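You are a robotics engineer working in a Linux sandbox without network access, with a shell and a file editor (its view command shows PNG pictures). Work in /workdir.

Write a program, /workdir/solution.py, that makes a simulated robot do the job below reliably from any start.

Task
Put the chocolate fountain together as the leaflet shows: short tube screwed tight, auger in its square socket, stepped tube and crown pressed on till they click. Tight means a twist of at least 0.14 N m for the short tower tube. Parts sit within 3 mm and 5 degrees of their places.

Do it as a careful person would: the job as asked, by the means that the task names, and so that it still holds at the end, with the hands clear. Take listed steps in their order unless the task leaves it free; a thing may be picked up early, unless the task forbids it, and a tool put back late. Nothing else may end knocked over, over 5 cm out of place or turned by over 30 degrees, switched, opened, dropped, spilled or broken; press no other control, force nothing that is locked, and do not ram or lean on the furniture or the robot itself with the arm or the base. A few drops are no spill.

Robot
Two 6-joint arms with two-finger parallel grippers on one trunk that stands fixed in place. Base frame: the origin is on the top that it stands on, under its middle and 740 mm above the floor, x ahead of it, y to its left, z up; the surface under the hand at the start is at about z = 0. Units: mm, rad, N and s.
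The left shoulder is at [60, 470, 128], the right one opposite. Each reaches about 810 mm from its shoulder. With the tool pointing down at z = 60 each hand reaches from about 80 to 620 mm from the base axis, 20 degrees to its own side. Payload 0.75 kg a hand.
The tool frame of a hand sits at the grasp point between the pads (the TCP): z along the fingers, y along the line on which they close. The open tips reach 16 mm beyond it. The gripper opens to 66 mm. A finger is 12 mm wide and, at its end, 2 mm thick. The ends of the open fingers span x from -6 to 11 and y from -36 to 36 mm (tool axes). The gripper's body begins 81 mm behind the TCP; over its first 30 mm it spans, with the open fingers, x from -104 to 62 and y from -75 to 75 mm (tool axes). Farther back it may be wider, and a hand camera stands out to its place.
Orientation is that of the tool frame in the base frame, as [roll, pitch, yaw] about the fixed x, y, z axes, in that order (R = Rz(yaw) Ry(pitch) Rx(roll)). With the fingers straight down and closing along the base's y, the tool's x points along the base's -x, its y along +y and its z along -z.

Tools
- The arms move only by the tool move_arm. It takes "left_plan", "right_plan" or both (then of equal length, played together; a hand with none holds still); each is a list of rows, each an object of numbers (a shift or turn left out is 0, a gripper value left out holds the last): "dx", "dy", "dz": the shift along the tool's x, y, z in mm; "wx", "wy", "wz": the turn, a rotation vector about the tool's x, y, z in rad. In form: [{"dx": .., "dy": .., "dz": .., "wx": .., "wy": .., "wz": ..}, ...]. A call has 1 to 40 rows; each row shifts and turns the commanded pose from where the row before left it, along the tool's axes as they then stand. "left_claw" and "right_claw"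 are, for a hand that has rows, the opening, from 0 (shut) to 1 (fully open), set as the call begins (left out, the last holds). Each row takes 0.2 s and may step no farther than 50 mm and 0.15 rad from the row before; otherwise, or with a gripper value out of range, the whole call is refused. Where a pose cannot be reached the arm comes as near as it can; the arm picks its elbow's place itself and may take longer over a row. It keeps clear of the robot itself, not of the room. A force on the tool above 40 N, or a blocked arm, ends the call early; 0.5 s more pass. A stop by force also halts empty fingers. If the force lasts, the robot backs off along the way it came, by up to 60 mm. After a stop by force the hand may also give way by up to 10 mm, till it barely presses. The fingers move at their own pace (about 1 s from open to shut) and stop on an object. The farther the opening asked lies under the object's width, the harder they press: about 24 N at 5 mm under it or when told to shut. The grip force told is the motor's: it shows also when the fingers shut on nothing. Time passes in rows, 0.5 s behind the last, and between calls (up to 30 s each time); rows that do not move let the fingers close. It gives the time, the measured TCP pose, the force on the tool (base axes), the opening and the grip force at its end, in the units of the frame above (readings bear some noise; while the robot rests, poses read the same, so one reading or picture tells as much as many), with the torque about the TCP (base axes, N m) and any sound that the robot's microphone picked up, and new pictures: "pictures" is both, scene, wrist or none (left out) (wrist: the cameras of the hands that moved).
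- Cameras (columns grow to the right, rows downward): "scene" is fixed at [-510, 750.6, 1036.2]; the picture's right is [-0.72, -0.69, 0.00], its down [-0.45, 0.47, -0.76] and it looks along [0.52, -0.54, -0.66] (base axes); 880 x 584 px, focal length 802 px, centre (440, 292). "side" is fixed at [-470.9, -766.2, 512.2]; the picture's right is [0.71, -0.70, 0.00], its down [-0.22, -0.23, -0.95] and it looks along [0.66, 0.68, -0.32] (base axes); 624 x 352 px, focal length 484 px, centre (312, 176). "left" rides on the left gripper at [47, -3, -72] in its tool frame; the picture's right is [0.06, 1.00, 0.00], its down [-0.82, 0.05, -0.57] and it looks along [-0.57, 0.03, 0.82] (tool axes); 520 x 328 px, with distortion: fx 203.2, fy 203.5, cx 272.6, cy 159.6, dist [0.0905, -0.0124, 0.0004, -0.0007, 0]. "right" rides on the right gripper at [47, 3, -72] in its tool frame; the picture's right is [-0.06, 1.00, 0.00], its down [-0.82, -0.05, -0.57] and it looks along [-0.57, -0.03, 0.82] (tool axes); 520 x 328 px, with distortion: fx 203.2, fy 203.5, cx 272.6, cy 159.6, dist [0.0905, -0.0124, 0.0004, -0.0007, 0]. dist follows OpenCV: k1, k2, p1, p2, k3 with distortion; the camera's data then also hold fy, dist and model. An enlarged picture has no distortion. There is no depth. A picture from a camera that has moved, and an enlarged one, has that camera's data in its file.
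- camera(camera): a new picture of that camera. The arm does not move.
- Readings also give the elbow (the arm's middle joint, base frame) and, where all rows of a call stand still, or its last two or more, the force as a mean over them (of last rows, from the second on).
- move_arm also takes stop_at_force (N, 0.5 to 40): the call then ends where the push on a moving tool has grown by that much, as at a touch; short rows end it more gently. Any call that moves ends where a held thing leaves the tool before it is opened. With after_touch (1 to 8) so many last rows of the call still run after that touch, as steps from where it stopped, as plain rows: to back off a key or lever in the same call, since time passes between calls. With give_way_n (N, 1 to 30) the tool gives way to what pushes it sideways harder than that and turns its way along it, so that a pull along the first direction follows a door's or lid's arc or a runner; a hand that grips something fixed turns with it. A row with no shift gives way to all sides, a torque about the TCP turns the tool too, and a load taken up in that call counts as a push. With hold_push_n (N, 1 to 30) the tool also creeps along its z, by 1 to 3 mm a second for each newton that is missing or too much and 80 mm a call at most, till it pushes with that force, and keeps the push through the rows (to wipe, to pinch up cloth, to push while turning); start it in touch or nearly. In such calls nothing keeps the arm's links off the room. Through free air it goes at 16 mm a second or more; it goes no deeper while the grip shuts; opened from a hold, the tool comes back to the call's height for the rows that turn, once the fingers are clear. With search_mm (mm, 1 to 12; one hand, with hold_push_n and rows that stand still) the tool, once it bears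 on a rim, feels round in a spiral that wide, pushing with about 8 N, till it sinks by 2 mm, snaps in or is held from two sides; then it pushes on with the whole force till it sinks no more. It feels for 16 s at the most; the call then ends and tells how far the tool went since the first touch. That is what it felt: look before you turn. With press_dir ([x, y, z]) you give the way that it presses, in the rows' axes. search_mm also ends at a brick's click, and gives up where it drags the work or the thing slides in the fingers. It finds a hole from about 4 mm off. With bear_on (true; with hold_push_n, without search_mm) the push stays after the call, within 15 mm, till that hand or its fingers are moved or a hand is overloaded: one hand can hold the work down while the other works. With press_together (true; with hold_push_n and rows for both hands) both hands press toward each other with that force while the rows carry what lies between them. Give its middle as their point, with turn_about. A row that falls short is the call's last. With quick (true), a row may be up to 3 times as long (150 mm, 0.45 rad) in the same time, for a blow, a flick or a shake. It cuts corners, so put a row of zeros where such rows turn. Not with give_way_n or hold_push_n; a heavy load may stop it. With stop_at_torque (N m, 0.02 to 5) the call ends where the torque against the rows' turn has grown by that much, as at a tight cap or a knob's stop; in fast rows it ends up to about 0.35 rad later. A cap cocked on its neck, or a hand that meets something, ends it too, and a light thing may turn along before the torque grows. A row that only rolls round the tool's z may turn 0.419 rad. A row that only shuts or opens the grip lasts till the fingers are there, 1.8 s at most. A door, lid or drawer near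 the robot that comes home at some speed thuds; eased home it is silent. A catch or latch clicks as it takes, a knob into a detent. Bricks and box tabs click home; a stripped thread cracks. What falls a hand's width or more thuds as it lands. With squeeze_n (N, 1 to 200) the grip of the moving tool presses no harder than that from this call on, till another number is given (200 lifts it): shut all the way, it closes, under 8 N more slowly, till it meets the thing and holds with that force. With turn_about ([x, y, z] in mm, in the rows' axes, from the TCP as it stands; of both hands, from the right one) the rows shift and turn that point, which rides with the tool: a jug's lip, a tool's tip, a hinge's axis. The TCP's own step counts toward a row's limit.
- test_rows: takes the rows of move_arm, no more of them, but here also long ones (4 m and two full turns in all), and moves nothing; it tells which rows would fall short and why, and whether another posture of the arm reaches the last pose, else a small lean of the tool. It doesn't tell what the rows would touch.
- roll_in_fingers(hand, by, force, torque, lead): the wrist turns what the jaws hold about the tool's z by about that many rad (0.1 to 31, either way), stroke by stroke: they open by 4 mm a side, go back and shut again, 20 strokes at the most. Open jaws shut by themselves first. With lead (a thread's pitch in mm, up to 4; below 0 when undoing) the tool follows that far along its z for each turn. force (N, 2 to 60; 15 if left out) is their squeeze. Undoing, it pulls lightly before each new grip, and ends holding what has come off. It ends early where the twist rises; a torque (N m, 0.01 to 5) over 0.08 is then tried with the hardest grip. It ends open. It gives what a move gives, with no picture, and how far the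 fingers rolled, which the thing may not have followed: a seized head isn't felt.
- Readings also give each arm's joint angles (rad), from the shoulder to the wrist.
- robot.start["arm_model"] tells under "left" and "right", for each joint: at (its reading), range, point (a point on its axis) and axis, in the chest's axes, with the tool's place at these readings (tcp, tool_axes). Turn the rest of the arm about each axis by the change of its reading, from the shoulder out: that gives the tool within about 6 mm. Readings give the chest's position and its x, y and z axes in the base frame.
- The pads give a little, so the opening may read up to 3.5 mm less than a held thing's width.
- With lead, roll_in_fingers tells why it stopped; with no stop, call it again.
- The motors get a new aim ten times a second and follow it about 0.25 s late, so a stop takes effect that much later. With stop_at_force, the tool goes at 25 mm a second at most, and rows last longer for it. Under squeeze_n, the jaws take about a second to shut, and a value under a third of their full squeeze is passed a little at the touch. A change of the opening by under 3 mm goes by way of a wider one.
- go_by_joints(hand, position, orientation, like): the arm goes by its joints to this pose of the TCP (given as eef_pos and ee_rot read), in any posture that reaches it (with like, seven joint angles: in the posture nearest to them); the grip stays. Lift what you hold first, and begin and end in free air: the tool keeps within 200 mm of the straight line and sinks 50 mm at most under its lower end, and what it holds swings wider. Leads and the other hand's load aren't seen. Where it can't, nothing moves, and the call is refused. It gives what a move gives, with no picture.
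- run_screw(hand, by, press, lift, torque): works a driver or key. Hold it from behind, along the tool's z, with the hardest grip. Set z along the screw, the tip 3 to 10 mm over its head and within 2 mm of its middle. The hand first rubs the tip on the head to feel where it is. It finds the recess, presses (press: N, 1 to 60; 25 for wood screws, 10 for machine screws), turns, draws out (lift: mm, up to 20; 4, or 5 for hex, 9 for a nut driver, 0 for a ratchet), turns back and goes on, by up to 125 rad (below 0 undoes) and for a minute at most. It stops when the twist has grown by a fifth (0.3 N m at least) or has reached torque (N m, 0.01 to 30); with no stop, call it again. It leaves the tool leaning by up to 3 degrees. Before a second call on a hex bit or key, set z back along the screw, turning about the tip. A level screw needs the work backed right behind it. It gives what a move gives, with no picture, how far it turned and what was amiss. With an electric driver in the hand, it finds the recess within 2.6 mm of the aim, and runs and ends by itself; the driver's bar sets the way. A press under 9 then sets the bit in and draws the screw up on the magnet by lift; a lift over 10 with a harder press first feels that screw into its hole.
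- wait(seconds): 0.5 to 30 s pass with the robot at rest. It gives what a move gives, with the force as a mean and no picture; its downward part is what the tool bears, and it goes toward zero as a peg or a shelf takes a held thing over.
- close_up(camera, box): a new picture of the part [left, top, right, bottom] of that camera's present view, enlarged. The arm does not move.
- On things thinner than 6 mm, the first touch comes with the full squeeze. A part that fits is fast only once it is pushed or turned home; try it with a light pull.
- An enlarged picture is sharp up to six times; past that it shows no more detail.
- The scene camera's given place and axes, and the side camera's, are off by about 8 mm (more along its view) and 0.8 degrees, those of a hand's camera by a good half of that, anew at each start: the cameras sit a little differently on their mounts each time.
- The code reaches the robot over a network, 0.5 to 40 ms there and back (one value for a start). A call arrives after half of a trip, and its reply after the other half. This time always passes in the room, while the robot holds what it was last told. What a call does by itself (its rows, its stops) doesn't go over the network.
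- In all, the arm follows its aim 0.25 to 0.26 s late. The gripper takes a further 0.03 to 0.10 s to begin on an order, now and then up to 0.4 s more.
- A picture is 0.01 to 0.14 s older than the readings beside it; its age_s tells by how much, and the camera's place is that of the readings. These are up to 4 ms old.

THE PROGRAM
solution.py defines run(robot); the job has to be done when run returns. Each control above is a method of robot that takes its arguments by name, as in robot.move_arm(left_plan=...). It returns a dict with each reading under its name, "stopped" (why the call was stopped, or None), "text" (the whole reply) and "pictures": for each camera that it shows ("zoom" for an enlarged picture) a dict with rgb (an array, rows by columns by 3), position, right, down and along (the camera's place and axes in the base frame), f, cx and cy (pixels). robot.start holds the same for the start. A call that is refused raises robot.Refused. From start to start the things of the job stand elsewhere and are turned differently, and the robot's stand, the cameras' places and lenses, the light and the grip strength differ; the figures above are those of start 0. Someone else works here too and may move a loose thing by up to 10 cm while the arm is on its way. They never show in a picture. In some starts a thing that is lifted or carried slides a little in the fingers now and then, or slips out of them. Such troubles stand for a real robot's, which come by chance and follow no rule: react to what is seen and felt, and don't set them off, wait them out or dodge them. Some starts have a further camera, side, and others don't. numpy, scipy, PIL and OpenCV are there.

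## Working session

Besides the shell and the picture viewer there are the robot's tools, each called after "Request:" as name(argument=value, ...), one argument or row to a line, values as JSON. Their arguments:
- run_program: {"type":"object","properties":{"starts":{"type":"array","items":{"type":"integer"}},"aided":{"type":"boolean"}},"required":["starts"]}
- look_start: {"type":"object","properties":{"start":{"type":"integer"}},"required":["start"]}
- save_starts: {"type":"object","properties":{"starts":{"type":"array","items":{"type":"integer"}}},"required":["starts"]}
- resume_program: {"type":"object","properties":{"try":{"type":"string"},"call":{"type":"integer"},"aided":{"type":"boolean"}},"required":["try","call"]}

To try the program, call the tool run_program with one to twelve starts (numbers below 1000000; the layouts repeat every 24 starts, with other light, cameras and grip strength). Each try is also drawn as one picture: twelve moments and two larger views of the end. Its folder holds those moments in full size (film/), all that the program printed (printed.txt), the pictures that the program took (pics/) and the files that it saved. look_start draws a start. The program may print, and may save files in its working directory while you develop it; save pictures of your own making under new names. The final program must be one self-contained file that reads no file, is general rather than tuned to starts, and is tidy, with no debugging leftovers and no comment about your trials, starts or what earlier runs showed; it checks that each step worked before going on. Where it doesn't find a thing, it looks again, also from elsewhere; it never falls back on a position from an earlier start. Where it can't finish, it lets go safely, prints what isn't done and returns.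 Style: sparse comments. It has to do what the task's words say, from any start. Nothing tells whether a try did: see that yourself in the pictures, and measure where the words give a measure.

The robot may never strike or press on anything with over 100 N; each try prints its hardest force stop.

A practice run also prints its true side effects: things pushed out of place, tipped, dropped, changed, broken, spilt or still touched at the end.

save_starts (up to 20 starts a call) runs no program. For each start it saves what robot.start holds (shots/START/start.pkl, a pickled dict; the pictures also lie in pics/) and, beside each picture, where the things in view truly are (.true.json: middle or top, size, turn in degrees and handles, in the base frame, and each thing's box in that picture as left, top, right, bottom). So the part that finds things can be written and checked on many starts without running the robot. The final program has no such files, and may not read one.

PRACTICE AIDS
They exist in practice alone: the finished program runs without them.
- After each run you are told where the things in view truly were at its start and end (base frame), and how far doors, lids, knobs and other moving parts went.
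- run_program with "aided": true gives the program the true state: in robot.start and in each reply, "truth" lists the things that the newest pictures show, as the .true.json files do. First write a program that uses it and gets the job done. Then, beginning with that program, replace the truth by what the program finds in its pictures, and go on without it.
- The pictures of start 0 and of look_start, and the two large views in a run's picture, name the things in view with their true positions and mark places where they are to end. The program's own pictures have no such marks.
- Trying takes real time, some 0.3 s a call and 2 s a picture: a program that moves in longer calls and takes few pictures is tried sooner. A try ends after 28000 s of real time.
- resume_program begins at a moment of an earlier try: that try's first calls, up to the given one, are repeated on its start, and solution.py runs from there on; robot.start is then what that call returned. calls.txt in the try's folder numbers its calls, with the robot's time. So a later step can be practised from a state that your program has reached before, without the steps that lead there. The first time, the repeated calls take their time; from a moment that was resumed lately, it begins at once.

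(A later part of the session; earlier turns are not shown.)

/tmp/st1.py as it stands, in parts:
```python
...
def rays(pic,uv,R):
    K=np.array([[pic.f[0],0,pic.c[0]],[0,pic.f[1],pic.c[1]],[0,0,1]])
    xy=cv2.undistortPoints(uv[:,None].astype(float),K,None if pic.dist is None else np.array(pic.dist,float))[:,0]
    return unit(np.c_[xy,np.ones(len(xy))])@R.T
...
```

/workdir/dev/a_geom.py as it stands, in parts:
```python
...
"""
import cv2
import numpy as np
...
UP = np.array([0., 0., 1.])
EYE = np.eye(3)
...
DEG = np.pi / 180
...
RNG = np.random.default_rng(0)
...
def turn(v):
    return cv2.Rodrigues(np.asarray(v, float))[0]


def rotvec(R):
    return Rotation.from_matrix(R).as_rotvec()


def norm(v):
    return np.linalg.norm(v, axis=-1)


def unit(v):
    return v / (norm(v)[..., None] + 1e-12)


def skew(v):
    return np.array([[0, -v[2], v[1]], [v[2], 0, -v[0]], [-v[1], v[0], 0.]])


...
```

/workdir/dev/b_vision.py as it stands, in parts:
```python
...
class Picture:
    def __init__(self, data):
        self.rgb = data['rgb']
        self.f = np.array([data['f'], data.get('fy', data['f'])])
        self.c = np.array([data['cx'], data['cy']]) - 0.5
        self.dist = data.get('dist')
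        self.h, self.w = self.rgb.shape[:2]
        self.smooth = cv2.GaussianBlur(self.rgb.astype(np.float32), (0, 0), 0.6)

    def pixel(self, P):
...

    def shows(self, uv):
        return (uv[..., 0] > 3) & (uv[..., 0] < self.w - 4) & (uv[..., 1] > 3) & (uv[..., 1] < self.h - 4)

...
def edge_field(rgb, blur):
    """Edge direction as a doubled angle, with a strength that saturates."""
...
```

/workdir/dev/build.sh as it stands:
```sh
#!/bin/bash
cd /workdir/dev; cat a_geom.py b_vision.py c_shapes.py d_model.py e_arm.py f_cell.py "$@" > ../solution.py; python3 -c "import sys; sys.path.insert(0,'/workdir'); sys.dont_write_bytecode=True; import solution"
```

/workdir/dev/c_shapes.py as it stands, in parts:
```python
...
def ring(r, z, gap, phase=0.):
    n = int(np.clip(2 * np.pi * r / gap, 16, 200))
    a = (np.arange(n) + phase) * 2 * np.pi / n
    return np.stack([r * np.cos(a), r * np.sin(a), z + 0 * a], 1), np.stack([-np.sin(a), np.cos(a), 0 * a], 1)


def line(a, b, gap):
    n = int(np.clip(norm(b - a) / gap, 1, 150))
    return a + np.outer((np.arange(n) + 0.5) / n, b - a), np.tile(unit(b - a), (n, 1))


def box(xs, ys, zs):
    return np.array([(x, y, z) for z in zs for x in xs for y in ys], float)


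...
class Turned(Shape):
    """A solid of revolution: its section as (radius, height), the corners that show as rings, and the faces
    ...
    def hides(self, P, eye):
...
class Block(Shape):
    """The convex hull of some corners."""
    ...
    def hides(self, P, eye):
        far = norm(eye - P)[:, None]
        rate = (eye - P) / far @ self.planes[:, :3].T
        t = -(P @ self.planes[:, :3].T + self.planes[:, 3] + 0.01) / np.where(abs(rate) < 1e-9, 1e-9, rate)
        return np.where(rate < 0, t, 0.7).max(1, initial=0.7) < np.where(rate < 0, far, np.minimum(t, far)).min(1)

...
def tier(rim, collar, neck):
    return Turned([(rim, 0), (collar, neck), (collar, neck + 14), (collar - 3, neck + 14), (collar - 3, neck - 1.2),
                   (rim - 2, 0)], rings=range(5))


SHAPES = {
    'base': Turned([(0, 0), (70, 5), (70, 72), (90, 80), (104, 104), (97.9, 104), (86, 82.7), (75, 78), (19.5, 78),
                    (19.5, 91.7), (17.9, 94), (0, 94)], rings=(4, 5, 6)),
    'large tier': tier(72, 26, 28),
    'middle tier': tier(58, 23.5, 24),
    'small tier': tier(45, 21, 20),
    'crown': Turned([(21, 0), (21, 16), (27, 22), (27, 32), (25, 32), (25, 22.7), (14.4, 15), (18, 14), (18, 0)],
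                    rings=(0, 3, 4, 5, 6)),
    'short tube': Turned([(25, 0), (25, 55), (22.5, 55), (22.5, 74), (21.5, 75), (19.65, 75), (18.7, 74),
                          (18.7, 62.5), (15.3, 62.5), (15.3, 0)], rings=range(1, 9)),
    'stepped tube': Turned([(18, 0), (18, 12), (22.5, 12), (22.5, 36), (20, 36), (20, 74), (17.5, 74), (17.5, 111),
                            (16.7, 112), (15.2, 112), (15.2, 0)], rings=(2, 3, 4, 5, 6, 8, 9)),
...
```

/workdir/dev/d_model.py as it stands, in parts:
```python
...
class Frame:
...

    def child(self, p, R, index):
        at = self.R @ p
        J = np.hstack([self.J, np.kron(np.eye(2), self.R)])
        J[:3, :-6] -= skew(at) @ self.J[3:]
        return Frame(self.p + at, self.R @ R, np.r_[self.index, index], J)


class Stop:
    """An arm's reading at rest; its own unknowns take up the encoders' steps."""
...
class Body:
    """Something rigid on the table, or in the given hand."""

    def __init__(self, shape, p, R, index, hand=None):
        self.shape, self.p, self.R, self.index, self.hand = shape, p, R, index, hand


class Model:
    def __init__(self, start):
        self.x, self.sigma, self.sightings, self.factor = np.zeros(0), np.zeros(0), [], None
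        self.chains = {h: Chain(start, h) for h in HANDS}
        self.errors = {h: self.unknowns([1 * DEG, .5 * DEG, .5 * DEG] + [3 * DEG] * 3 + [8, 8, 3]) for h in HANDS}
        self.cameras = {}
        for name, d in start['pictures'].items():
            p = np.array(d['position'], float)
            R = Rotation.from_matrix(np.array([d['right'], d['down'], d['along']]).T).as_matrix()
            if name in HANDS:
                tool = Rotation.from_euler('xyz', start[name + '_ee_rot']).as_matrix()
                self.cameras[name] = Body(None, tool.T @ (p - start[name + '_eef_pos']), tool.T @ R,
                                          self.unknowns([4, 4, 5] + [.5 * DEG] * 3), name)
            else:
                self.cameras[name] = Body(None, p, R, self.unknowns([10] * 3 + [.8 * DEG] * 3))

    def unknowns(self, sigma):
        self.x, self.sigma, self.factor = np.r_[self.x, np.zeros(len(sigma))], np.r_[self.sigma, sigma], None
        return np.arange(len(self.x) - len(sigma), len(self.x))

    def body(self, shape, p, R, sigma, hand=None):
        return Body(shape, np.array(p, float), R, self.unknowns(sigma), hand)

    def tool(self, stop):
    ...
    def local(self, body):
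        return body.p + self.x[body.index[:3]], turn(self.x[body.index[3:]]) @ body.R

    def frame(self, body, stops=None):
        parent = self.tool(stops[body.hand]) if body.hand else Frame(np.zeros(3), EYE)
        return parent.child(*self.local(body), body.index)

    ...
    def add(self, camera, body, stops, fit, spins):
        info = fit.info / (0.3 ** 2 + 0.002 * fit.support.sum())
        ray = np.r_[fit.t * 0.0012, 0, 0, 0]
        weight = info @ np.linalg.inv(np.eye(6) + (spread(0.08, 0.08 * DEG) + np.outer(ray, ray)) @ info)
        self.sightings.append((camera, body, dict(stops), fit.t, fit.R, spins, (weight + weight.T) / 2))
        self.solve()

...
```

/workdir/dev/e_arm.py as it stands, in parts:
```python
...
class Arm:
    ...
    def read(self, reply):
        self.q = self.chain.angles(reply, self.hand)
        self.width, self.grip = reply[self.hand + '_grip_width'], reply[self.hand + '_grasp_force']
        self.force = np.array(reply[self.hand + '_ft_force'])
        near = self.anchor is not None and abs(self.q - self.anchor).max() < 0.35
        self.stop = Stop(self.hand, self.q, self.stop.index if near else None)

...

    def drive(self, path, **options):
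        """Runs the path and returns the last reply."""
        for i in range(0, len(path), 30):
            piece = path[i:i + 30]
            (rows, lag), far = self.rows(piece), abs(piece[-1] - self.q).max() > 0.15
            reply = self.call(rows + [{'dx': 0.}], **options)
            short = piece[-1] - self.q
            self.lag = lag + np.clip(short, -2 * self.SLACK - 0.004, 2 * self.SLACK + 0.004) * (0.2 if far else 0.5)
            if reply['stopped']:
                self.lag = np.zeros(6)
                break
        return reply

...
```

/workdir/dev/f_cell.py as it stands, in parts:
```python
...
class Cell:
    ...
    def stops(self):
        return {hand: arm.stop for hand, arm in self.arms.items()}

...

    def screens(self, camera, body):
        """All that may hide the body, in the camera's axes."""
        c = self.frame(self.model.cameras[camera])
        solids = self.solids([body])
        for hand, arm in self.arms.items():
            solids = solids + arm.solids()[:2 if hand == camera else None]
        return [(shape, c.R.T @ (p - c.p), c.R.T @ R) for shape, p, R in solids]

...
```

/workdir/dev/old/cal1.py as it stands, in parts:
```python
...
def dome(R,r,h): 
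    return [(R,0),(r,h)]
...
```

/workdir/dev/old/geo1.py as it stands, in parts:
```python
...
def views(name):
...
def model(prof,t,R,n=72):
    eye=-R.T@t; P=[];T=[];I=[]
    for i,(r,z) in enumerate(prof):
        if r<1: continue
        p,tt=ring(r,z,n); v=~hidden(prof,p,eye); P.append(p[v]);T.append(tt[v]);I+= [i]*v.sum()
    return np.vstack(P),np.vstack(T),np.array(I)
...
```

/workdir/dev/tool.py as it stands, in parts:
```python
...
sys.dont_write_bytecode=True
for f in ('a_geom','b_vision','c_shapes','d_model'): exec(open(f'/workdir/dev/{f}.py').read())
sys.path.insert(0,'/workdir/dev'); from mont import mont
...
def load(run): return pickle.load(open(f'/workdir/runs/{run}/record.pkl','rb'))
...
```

View /tmp/m.png

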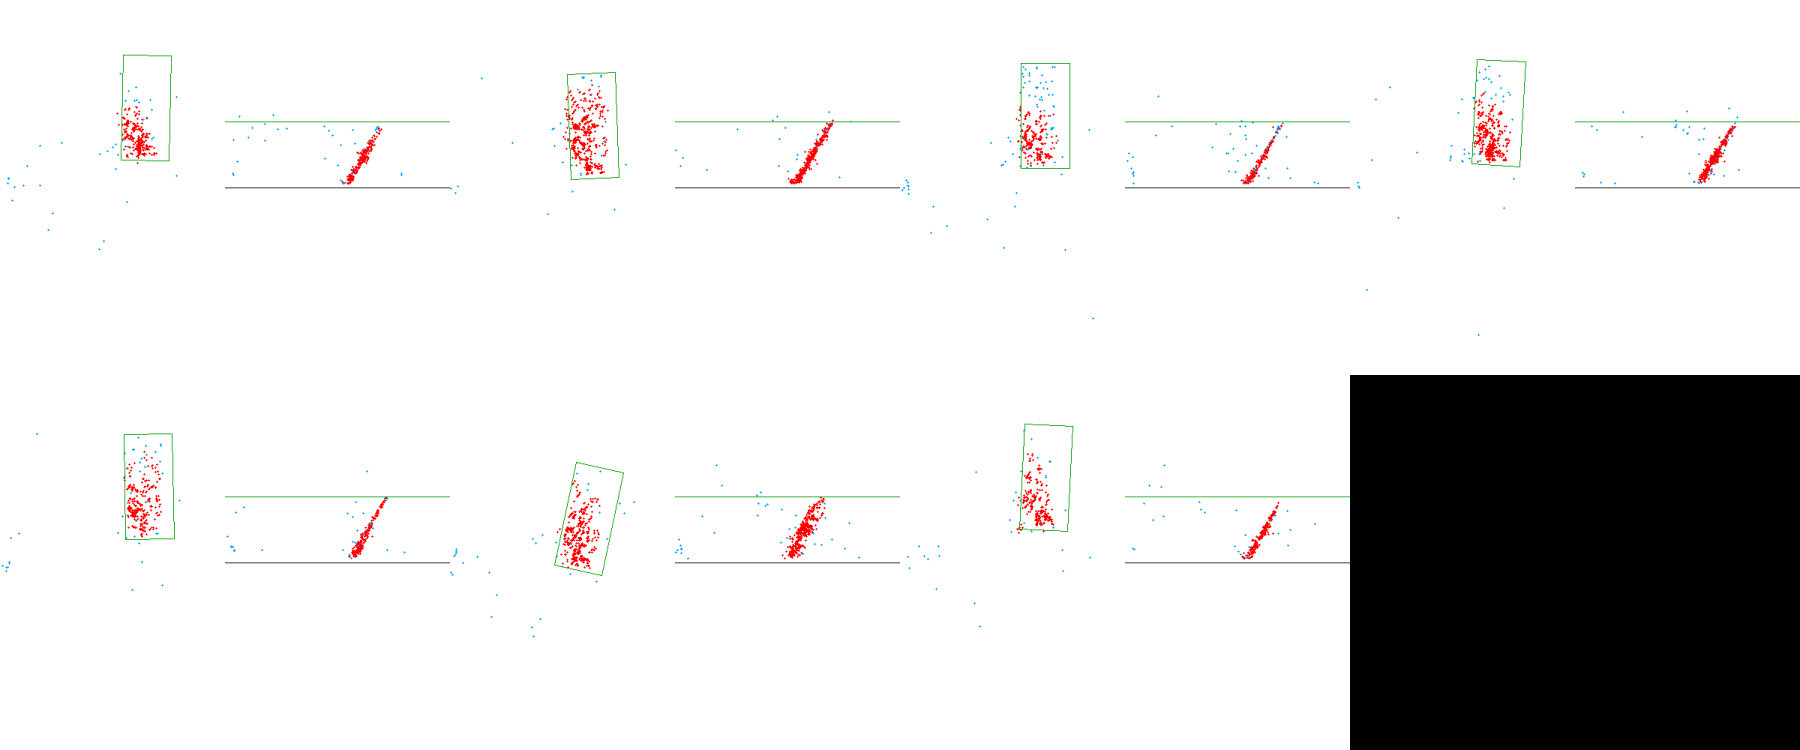

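```bash
cd /workdir/dev; python3 - <<'E'
def sub(f, a, b):
    s=open(f).read(); assert s.count(a)==1, (f,a,s.count(a)); open(f,'w').write(s.replace(a,b))
sub('c_shapes.py', """    return Turned([(rim, 0), (collar, neck), (collar, neck + 14), (collar - 3, neck + 14), (collar - 3, neck - 1.2),
                   (rim - 2, 0)], rings=range(5))""",
"""    dome = [(collar + (rim - collar) * u, neck * (1 - u * u)) for u in (1, .75, .4, 0)]
    return Turned(dome + [(collar, neck + 14), (collar - 3, neck + 14), (collar - 3, neck - 1.2)]
                  + [(r - 1.5, max(z - 1.2, 0)) for r, z in dome[2::-1]], rings=(0, 3, 4, 5, 6))""")
sub('d_model.py', """    def child(self, p, R, index):
        at = self.R @ p
        J = np.hstack([self.J, np.kron(np.eye(2), self.R)])
        J[:3, :-6] -= skew(at) @ self.J[3:]
""", """    def child(self, p, R, index, pivot):
        at = self.R @ p
        J = np.hstack([self.J, np.kron(np.eye(2), self.R)])
        J[:3, :-6] -= skew(at) @ self.J[3:]
        J[:3, -3:] = self.R @ skew(pivot * R[:, 2])
""")
sub('d_model.py', '''    """Something rigid on the table, or in the given hand."""

    def __init__(self, shape, p, R, index, hand=None):
        self.shape, self.p, self.R, self.index, self.hand = shape, p, R, index, hand
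''', '''    """Something rigid on the table, or in the given hand. Its unknown turn is about the height pivot."""

    def __init__(self, shape, p, R, index, hand=None, pivot=0.):
        self.shape, self.p, self.R, self.index, self.hand, self.pivot = shape, p, R, index, hand, pivot
''')
sub('d_model.py', """    def body(self, shape, p, R, sigma, hand=None):
        return Body(shape, np.array(p, float), R, self.unknowns(sigma), hand)
""", """    def body(self, shape, p, R, sigma, hand=None, pivot=0.):
        return Body(shape, np.array(p, float), R, self.unknowns(sigma), hand, pivot)
""")
sub('d_model.py', """        return body.p + self.x[body.index[:3]], turn(self.x[body.index[3:]]) @ body.R
""", """        R = turn(self.x[body.index[3:]]) @ body.R
        return body.p + self.x[body.index[:3]] + body.pivot * (body.R - R)[:, 2], R
""")
sub('d_model.py', "return parent.child(*self.local(body), body.index)", "return parent.child(*self.local(body), body.index, body.pivot)")
sub('d_model.py', """    def child(self, p, R""", """    def at(self, height):
        return self.p + height * self.R[:, 2]

    def child(self, p, R""")
sub('e_arm.py', '''    def drive(self, path, **options):
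        """Runs the path and returns the last reply."""''', '''    def drive(self, path, touch=False, **options):
        """Runs the path and returns the last reply. Unless it may touch, a shortfall counts as the servo's bias."""''')
sub('e_arm.py', """            self.lag = lag + np.clip(short, -2 * self.SLACK - 0.004, 2 * self.SLACK + 0.004) * (0.2 if far else 0.5)
""", """            self.lag = lag + short * (1 if touch else 0.2 if far else 0.5)
""")
sub('b_vision.py', """    def shows(self, uv):""", """    def rays(self, uv):
        K = np.array([[self.f[0], 0, self.c[0]], [0, self.f[1], self.c[1]], [0, 0, 1]])
        xy = cv2.undistortPoints(uv[:, None], K, np.array(self.dist or [0] * 5, float))[:, 0]
        return unit(np.c_[xy, np.ones(len(xy))])

    def shows(self, uv):""")
sub('b_vision.py', "self.dist = data.get('dist')", "self.dist = None if data.get('dist') is None else list(data['dist'])")
E
cat > g_find.py <<'E'


# ---------------------------------------------------------------- searching the table

STEP = 2.5
TABLE = np.stack(np.meshgrid(np.arange(-100, 740, STEP), np.arange(-720, 720, STEP), 0.), -1)[:, :, 0]
# The rings (radius, height) by which each part shows from above.
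MARKS = {
    'base': [(104, 104), (97.9, 104)],
    'large tier': [(72, 0), (26, 42), (23, 42)],
    'middle tier': [(58, 0), (23.5, 38), (20.5, 38)],
    'small tier': [(45, 0), (21, 33), (18, 33)],
    'crown': [(27, 33), (25, 33), (14.4, 15)],
    'short tube': [(22, 75), (19, 75), (25, 55), (25, 0)],
    'stepped tube': [(17, 112), (15, 112), (22.5, 38), (20, 75)],
}


class View:
    """A wide picture, and how well it shows each part of the table."""

    def __init__(self, cell, camera):
        self.body, self.stops = cell.model.cameras[camera], cell.stops()
        self.pic = Picture(cell.robot.camera(camera=camera)['pictures'][camera])
        c, grid = cell.frame(self.body), TABLE[4::8, 4::8]
        P = (grid + 40 * UP - c.p).reshape(-1, 3) @ c.R
        seen = self.pic.shows(self.pic.pixel(P)) & (P[:, 2] > 50)
        for shape, t, R in cell.screens(camera, *(b for name, b in cell.parts.items() if name != 'base')):
            seen[seen] = ~shape.hides((P[seen] - t) @ R, -R.T @ t)
        grain = norm(P) ** 2 / max(c.p[2] - 40, 1) / self.pic.f[0]
        worth = np.float32(seen * np.clip(1.6 - grain / 3.5, 0, 1)).reshape(grid.shape[:2])
        self.worth = cv2.resize(cv2.erode(worth, np.ones((3, 3))), TABLE.shape[1::-1])


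class Survey:
    """Wide pictures laid onto level planes, where the outlines of the parts are searched."""

    def __init__(self, model, views):
        self.views = [(view, model.frame(view.body, view.stops)) for view in views]
        self.worth, self.fields = sum(view.worth for view in views) + 0.5, {}

    def field(self, z):
        if z not in self.fields:
            self.fields[z] = np.zeros((2, *TABLE.shape[:2]), np.float32)
            for view, c in self.views:
                uv = view.pic.pixel((TABLE[::4, ::4] + [1.5 * STEP, 1.5 * STEP, z] - c.p) @ c.R)
                uv = cv2.resize(np.float32(uv), TABLE.shape[1::-1])
                level = cv2.remap(view.pic.smooth, uv, None, cv2.INTER_LINEAR, borderMode=cv2.BORDER_REPLICATE)
                self.fields[z] += np.array(edge_field(level, 0.7)) * view.worth / self.worth
        return self.fields[z]

    def response(self, P, T):
        half, total = int(abs(P[:, :2]).max() / STEP) + 2, 0
        at = np.round(P[:, :2] / STEP).astype(int) + half
        for field, value in zip(self.field(P[0, 2]), (T[:, 1] ** 2 - T[:, 0] ** 2, -2 * T[:, 0] * T[:, 1])):
            stencil = np.zeros((2 * half + 1,) * 2, np.float32)
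            np.add.at(stencil, (at[:, 1], at[:, 0]), value / len(P))
            total = total + cv2.filter2D(field, -1, stencil)
        return np.maximum(total, 0.01)

    def candidates(self, name, taken):
        """The likeliest places and turns of the part, away from the circles (middle, radius) that are taken."""
        if name == 'stand':
            yaws, maps = np.arange(12) * 7.5 * DEG, []
            for yaw in yaws:
                c = box((-40, 40), (-40, 40), (21,))[[0, 1, 3, 2, 0]] @ turn(UP * yaw).T
                maps.append(np.min([self.response(*line(a, b, 1)) for a, b in zip(c, c[1:])], 0))
            score, yaw = np.max(maps, 0), yaws[np.argmax(maps, 0)]
        else:
            score = np.exp(np.mean([np.log(self.response(*ring(r, z, 1))) for r, z in MARKS[name]], 0))
            yaw = 0 * score
        for middle, radius in taken:
            score[norm((TABLE - middle)[..., :2]) < radius] = 0
        i, j = np.nonzero((score == maximum_filter(score, 15)) & (score > 0.08))
        return [(TABLE[i[k], j[k]], turn(UP * yaw[i[k], j[k]]), score[i[k], j[k]]) for k in np.argsort(-score[i, j])]

    def points(self):
        """Places of the details that show in two pictures."""
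        sift, found, points = cv2.SIFT_create(600), [], [np.zeros((0, 3))]
        for view, c in self.views:
            keys, looks = sift.detectAndCompute(cv2.cvtColor(view.pic.rgb, cv2.COLOR_RGB2GRAY), None)
            if len(keys) > 1:
                found.append((c.p, view.pic.rays(np.array([k.pt for k in keys])) @ c.R.T, unit(looks)))
        for (p, A, a), (q, B, b) in combinations(found, 2):
            like = a @ b.T
            match = like.argmax(1)
            mutual = (like.argmax(0)[match] == np.arange(len(a))) & (like.max(1) > 0.88)
            A, B = A[mutual], B[match[mutual]]
            N = np.cross(A, B)
            square = (N * N).sum(1) + 1e-9
            u, v = ((np.cross(q - p, D) * N).sum(1) / square for D in (B, A))
            good = (u > 150) & (v > 150) & ((N @ (q - p)) ** 2 < 6 * square) & (square > 0.02)
            points.append((p + u[:, None] * A)[good])
        return np.vstack(points)

    def leaflet(self):
        """The leaflet's bulk, from the leaning plane on which its print lies; None if there is none."""
        P = self.points()
        P = P[(P[:, 2] > 15) & (P[:, 2] < 270) & (P[:, 0] > 0) & (norm(P) < 1000)]
        if len(P) < 40:
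            return None
        a, b, c = P[RNG.integers(len(P), size=(3, 500))]
        N = unit(np.cross(b - a, c - a))
        on = (abs(N @ P.T - (N * a).sum(1)[:, None]) < 8) & (abs(abs(N[:, 2:]) - 0.45) < 0.15)
        P = P[on[on.sum(1).argmax()]]
        P = P[(norm(P[:, None] - P) < 70).sum(1) > 4]
        if len(P) < 30:
            return None
        n = np.linalg.svd(P - P.mean(0), full_matrices=False)[2][2]
        back = unit(-np.sign(n[2]) * n * [1, 1, 0])
        R = np.stack([back, np.cross(UP, back), UP], 1)
        x, y, z = (P @ R).T
        slope, foot = np.polyfit(z, x, 1)
        more = np.clip(440 - np.ptp(y), 20, 80)
        ends = (y.min() - more, y.max() + more)
        return (Block(np.r_[box((foot - 12, foot + 190), ends, (0,)),
                            box((foot + 270 * slope - 5, foot + 200), ends, (270,))]), np.zeros(3), R)
E
sed -i 's/^import cv2$/from itertools import combinations\n\nimport cv2/' a_geom.py
python3 - <<'E'
def sub(f, a, b):
    f='/workdir/dev/'+f; s=open(f).read(); assert s.count(a)==1, (f,a,s.count(a)); open(f,'w').write(s.replace(a,b))
sub('f_cell.py','''    def screens(self, camera, body):
        """All that may hide the body, in the camera's axes."""
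        c = self.frame(self.model.cameras[camera])
        solids = self.solids([body])''','''    def screens(self, camera, *bodies):
        """All that may hide the bodies, in the camera's axes."""
        c = self.frame(self.model.cameras[camera])
        solids = self.solids(bodies)''')
E
sed -i 's/f_cell.py "\$@"/f_cell.py g_find.py "$@"/' build.sh
cat > /tmp/find2.py <<'E'
exec(open('/workdir/dev/tool.py').read())
for f in ('e_arm','f_cell','g_find'): exec(open(f'/workdir/dev/{f}.py').read())
import time
TRUE = {'base': 'fountain base', 'large tier': 'large fountain tier', 'middle tier': 'middle fountain tier', 'small tier': 'small fountain tier', 'crown': 'fountain crown', 'short tube': 'short tower tube', 'stepped tube': 'stepped tower tube', 'stand': 'auger stand', 'auger': 'fountain auger'}
for n in sys.argv[1:]:
    d = pickle.load(open(f'/workdir/runs/008_start{n}/views.pkl', 'rb')); T = d['truth']; t0=time.time()
    class Rb:
        start = d['start']
        def camera(camera): return dict(pictures={camera: v['data']})
    cell = Cell(Rb); cell.parts['base']=cell.model.body(SHAPES['base'],[*T['fountain base']['centre'][:2],0],EYE,[1]*6); views=[]
    for v in d['views']:
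        for h,a in cell.arms.items(): a.q=v['q'][h]; a.stop=Stop(h,a.q)
        w=View(cell,v['camera']); w.body=Body(None,*v['cam'],cell.model.unknowns([1]*6)); views.append(w)
    S=Survey(cell.model,views); taken=[(cell.parts['base'].p,110)]; print('start',n)
    for k in ['large tier','middle tier','small tier','stand','crown','short tube','stepped tube']:
        C=S.candidates(k,taken); c=np.array(T[TRUE[k]]['centre']); taken.append((c,SHAPES[k].radius+10))
        print(f'  {k:13s}',' '.join(f'{s:.2f}({norm((p-c)[:2]):.0f})' for p,R,s in C[:4]), (np.degrees(rotvec(C[0][1])[2]),T[TRUE[k]]['yaw']%90) if k=='stand' else '')
    b,_,R=S.leaflet(); P=b.skin[:8]@R.T; t=T['fountain leaflet']; print('  leaflet',P.min(0),P.max(0),t['centre'],t['yaw'],'time',time.time()-t0)
    C=Survey(cell.model,views[:1]).candidates('base',[]); print('  base',[(p,round(s,2)) for p,R,s in C[:2]])
E
python3 /tmp/find2.py 1 3 6 7 8 9 11
```

```text
start 1
  large tier    0.38(4) 0.26(423) 0.10(521) 0.10(261) 
  middle tier   0.46(2) 0.24(259) 0.14(611) 0.13(442) 
  small tier    0.40(1) 0.22(697) 0.17(663) 0.15(823) 
  stand         0.21(2) 0.12(905) 0.12(908) 0.11(923) (np.float64(67.5), 66.0)
  crown         0.36(2) 0.16(229) 0.16(269) 0.16(327) 
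  short tube    0.24(3) 0.12(549) 0.10(619) 0.09(738) 
  stepped tube  0.17(2) 0.14(190) 0.12(415) 0.12(552) 
  leaflet [461.45  13.9    0.  ] [687.2  484.94 270.  ] [585.0, 317.0, 133.0] -91.0 time 19.599647045135498
  base [(array([300.,   0.,   0.]), np.float32(0.19)), (array([252.5,  75. ,   0. ]), np.float32(0.09))]
start 3
  large tier    0.44(1) 0.23(503) 0.13(438) 0.11(218) 
  middle tier   0.40(1) 0.24(277) 0.19(511) 0.15(318) 
  small tier    0.43(2) 0.21(136) 0.21(335) 0.11(131) 
  stand         0.30(2) 0.15(681) 0.11(284) 0.10(194) (np.float64(14.999999999999998), 15.0)
  crown         0.38(1) 0.21(420) 0.21(401) 0.16(463) 
  short tube    0.24(2) 0.11(506) 0.11(342) 0.10(576) 
  stepped tube  0.19(1) 0.12(402) 0.10(436) 0.09(662) 
  leaflet [451.94   2.06   0.  ] [681.41 493.97 270.  ] [573.0, 246.0, 133.0] -88.0 time 17.820863723754883
  base [(array([297.5,  47.5,   0. ]), np.float32(0.16)), (array([257.5,  -5. ,   0. ]), np.float32(0.11))]
start 6
  large tier    0.39(0) 0.25(465) 0.12(708) 0.11(496) 
  middle tier   0.47(1) 0.25(357) 0.13(242) 0.12(677) 
  small tier    0.39(3) 0.17(754) 0.17(816) 0.15(729) 
  stand         0.26(1) 0.13(679) 0.12(702) 0.11(703) (np.float64(29.999999999999993), 30.0)
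  crown         0.30(4) 0.22(480) 0.17(513) 0.17(484) 
  short tube    0.30(3) 0.11(458) 0.11(385) 0.10(87) 
  stepped tube  0.22(2) 0.11(643) 0.11(641) 0.09(705) 
  leaflet [466.45  41.88   0.  ] [684.02 526.57 270.  ] [582.0, 286.0, 133.0] -90.0 time 15.27610969543457
  base [(array([300.,   0.,   0.]), np.float32(0.19)), (array([542.5, 715. ,   0. ]), np.float32(0.12))]
start 7
  large tier    0.42(1) 0.26(607) 0.15(820) 0.15(830) 
  middle tier   0.46(0) 0.26(230) 0.24(490) 0.15(242) 
  small tier    0.37(1) 0.24(692) 0.15(256) 0.14(825) 
  stand         0.34(2) 0.12(493) 0.11(925) 0.08(842) (np.float64(60.00000000000001), 57.0)
  crown         0.44(2) 0.22(261) 0.20(283) 0.15(413) 
  short tube    0.23(4) 0.15(562) 0.10(608) 0.10(599) 
  stepped tube  0.22(3) 0.11(354) 0.11(245) 0.11(236) 
  leaflet [469.    19.05   0.  ] [697.82 541.35 270.  ] [595.0, 298.0, 133.0] -93.0 time 16.229068279266357
  base [(array([297.5,  -2.5,   0. ]), np.float32(0.17)), (array([712.5,  50. ,   0. ]), np.float32(0.12))]
start 8
  large tier    0.35(2) 0.22(556) 0.11(627) 0.11(775) 
  middle tier   0.35(2) 0.24(554) 0.16(262) 0.14(195) 
  small tier    0.25(8) 0.23(739) 0.16(172) 0.12(709) 
  stand         0.12(532) 0.10(8) 0.10(667) 0.09(123) (np.float64(14.999999999999998), 4.0)
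  crown         0.44(0) 0.22(398) 0.19(362) 0.16(372) 
  short tube    0.25(2) 0.13(682) 0.12(518) 0.12(686) 
  stepped tube  0.25(5) 0.12(313) 0.09(414) 0.09(191) 
  leaflet [480.94  26.84   0.  ] [697.89 517.6  270.  ] [596.0, 303.0, 133.0] -89.0 time 14.971474885940552
  base [(array([300.,  50.,   0.]), np.float32(0.14)), (array([  25., -360.,    0.]), np.float32(0.13))]
start 9
  large tier    0.43(0) 0.21(515) 0.13(186) 0.11(184) 
  middle tier   0.39(1) 0.24(184) 0.13(689) 0.12(630) 
  small tier    0.39(3) 0.18(723) 0.12(125) 0.11(756) 
  stand         0.25(0) 0.13(870) 0.10(483) 0.09(890) (np.float64(67.5), 69.0)
  crown         0.22(5) 0.17(369) 0.17(424) 0.14(316) 
  short tube    0.24(3) 0.13(563) 0.11(437) 0.11(416) 
  stepped tube  0.23(2) 0.12(101) 0.10(333) 0.10(427) 
  leaflet [ 391.07 -112.8     0.  ] [699.09 402.7  270.  ] [557.0, 174.0, 133.0] -102.0 time 15.363386631011963
  base [(array([300., -50.,   0.]), np.float32(0.19)), (array([660. , -42.5,   0. ]), np.float32(0.09))]
start 11
  large tier    0.43(1) 0.22(444) 0.13(174) 0.11(267) 
  middle tier   0.43(1) 0.24(513) 0.20(186) 0.15(238) 
  small tier    0.37(1) 0.21(692) 0.15(312) 0.13(736) 
  stand         0.24(3) 0.13(847) 0.11(942) 0.10(429) (np.float64(0.0), 0.0)
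  crown         0.41(2) 0.20(382) 0.18(381) 0.16(494) 
  short tube    0.21(2) 0.17(462) 0.13(187) 0.13(439) 
  stepped tube  0.24(5) 0.13(314) 0.12(380) 0.11(274) 
  leaflet [ 441.29 -284.77    0.  ] [688.94 515.81 270.  ] [585.0, 339.0, 133.0] -93.0 time 18.083951234817505
  base [(array([  40. , -367.5,    0. ]), np.float32(0.14)), (array([300.,   0.,   0.]), np.float32(0.11))]
```

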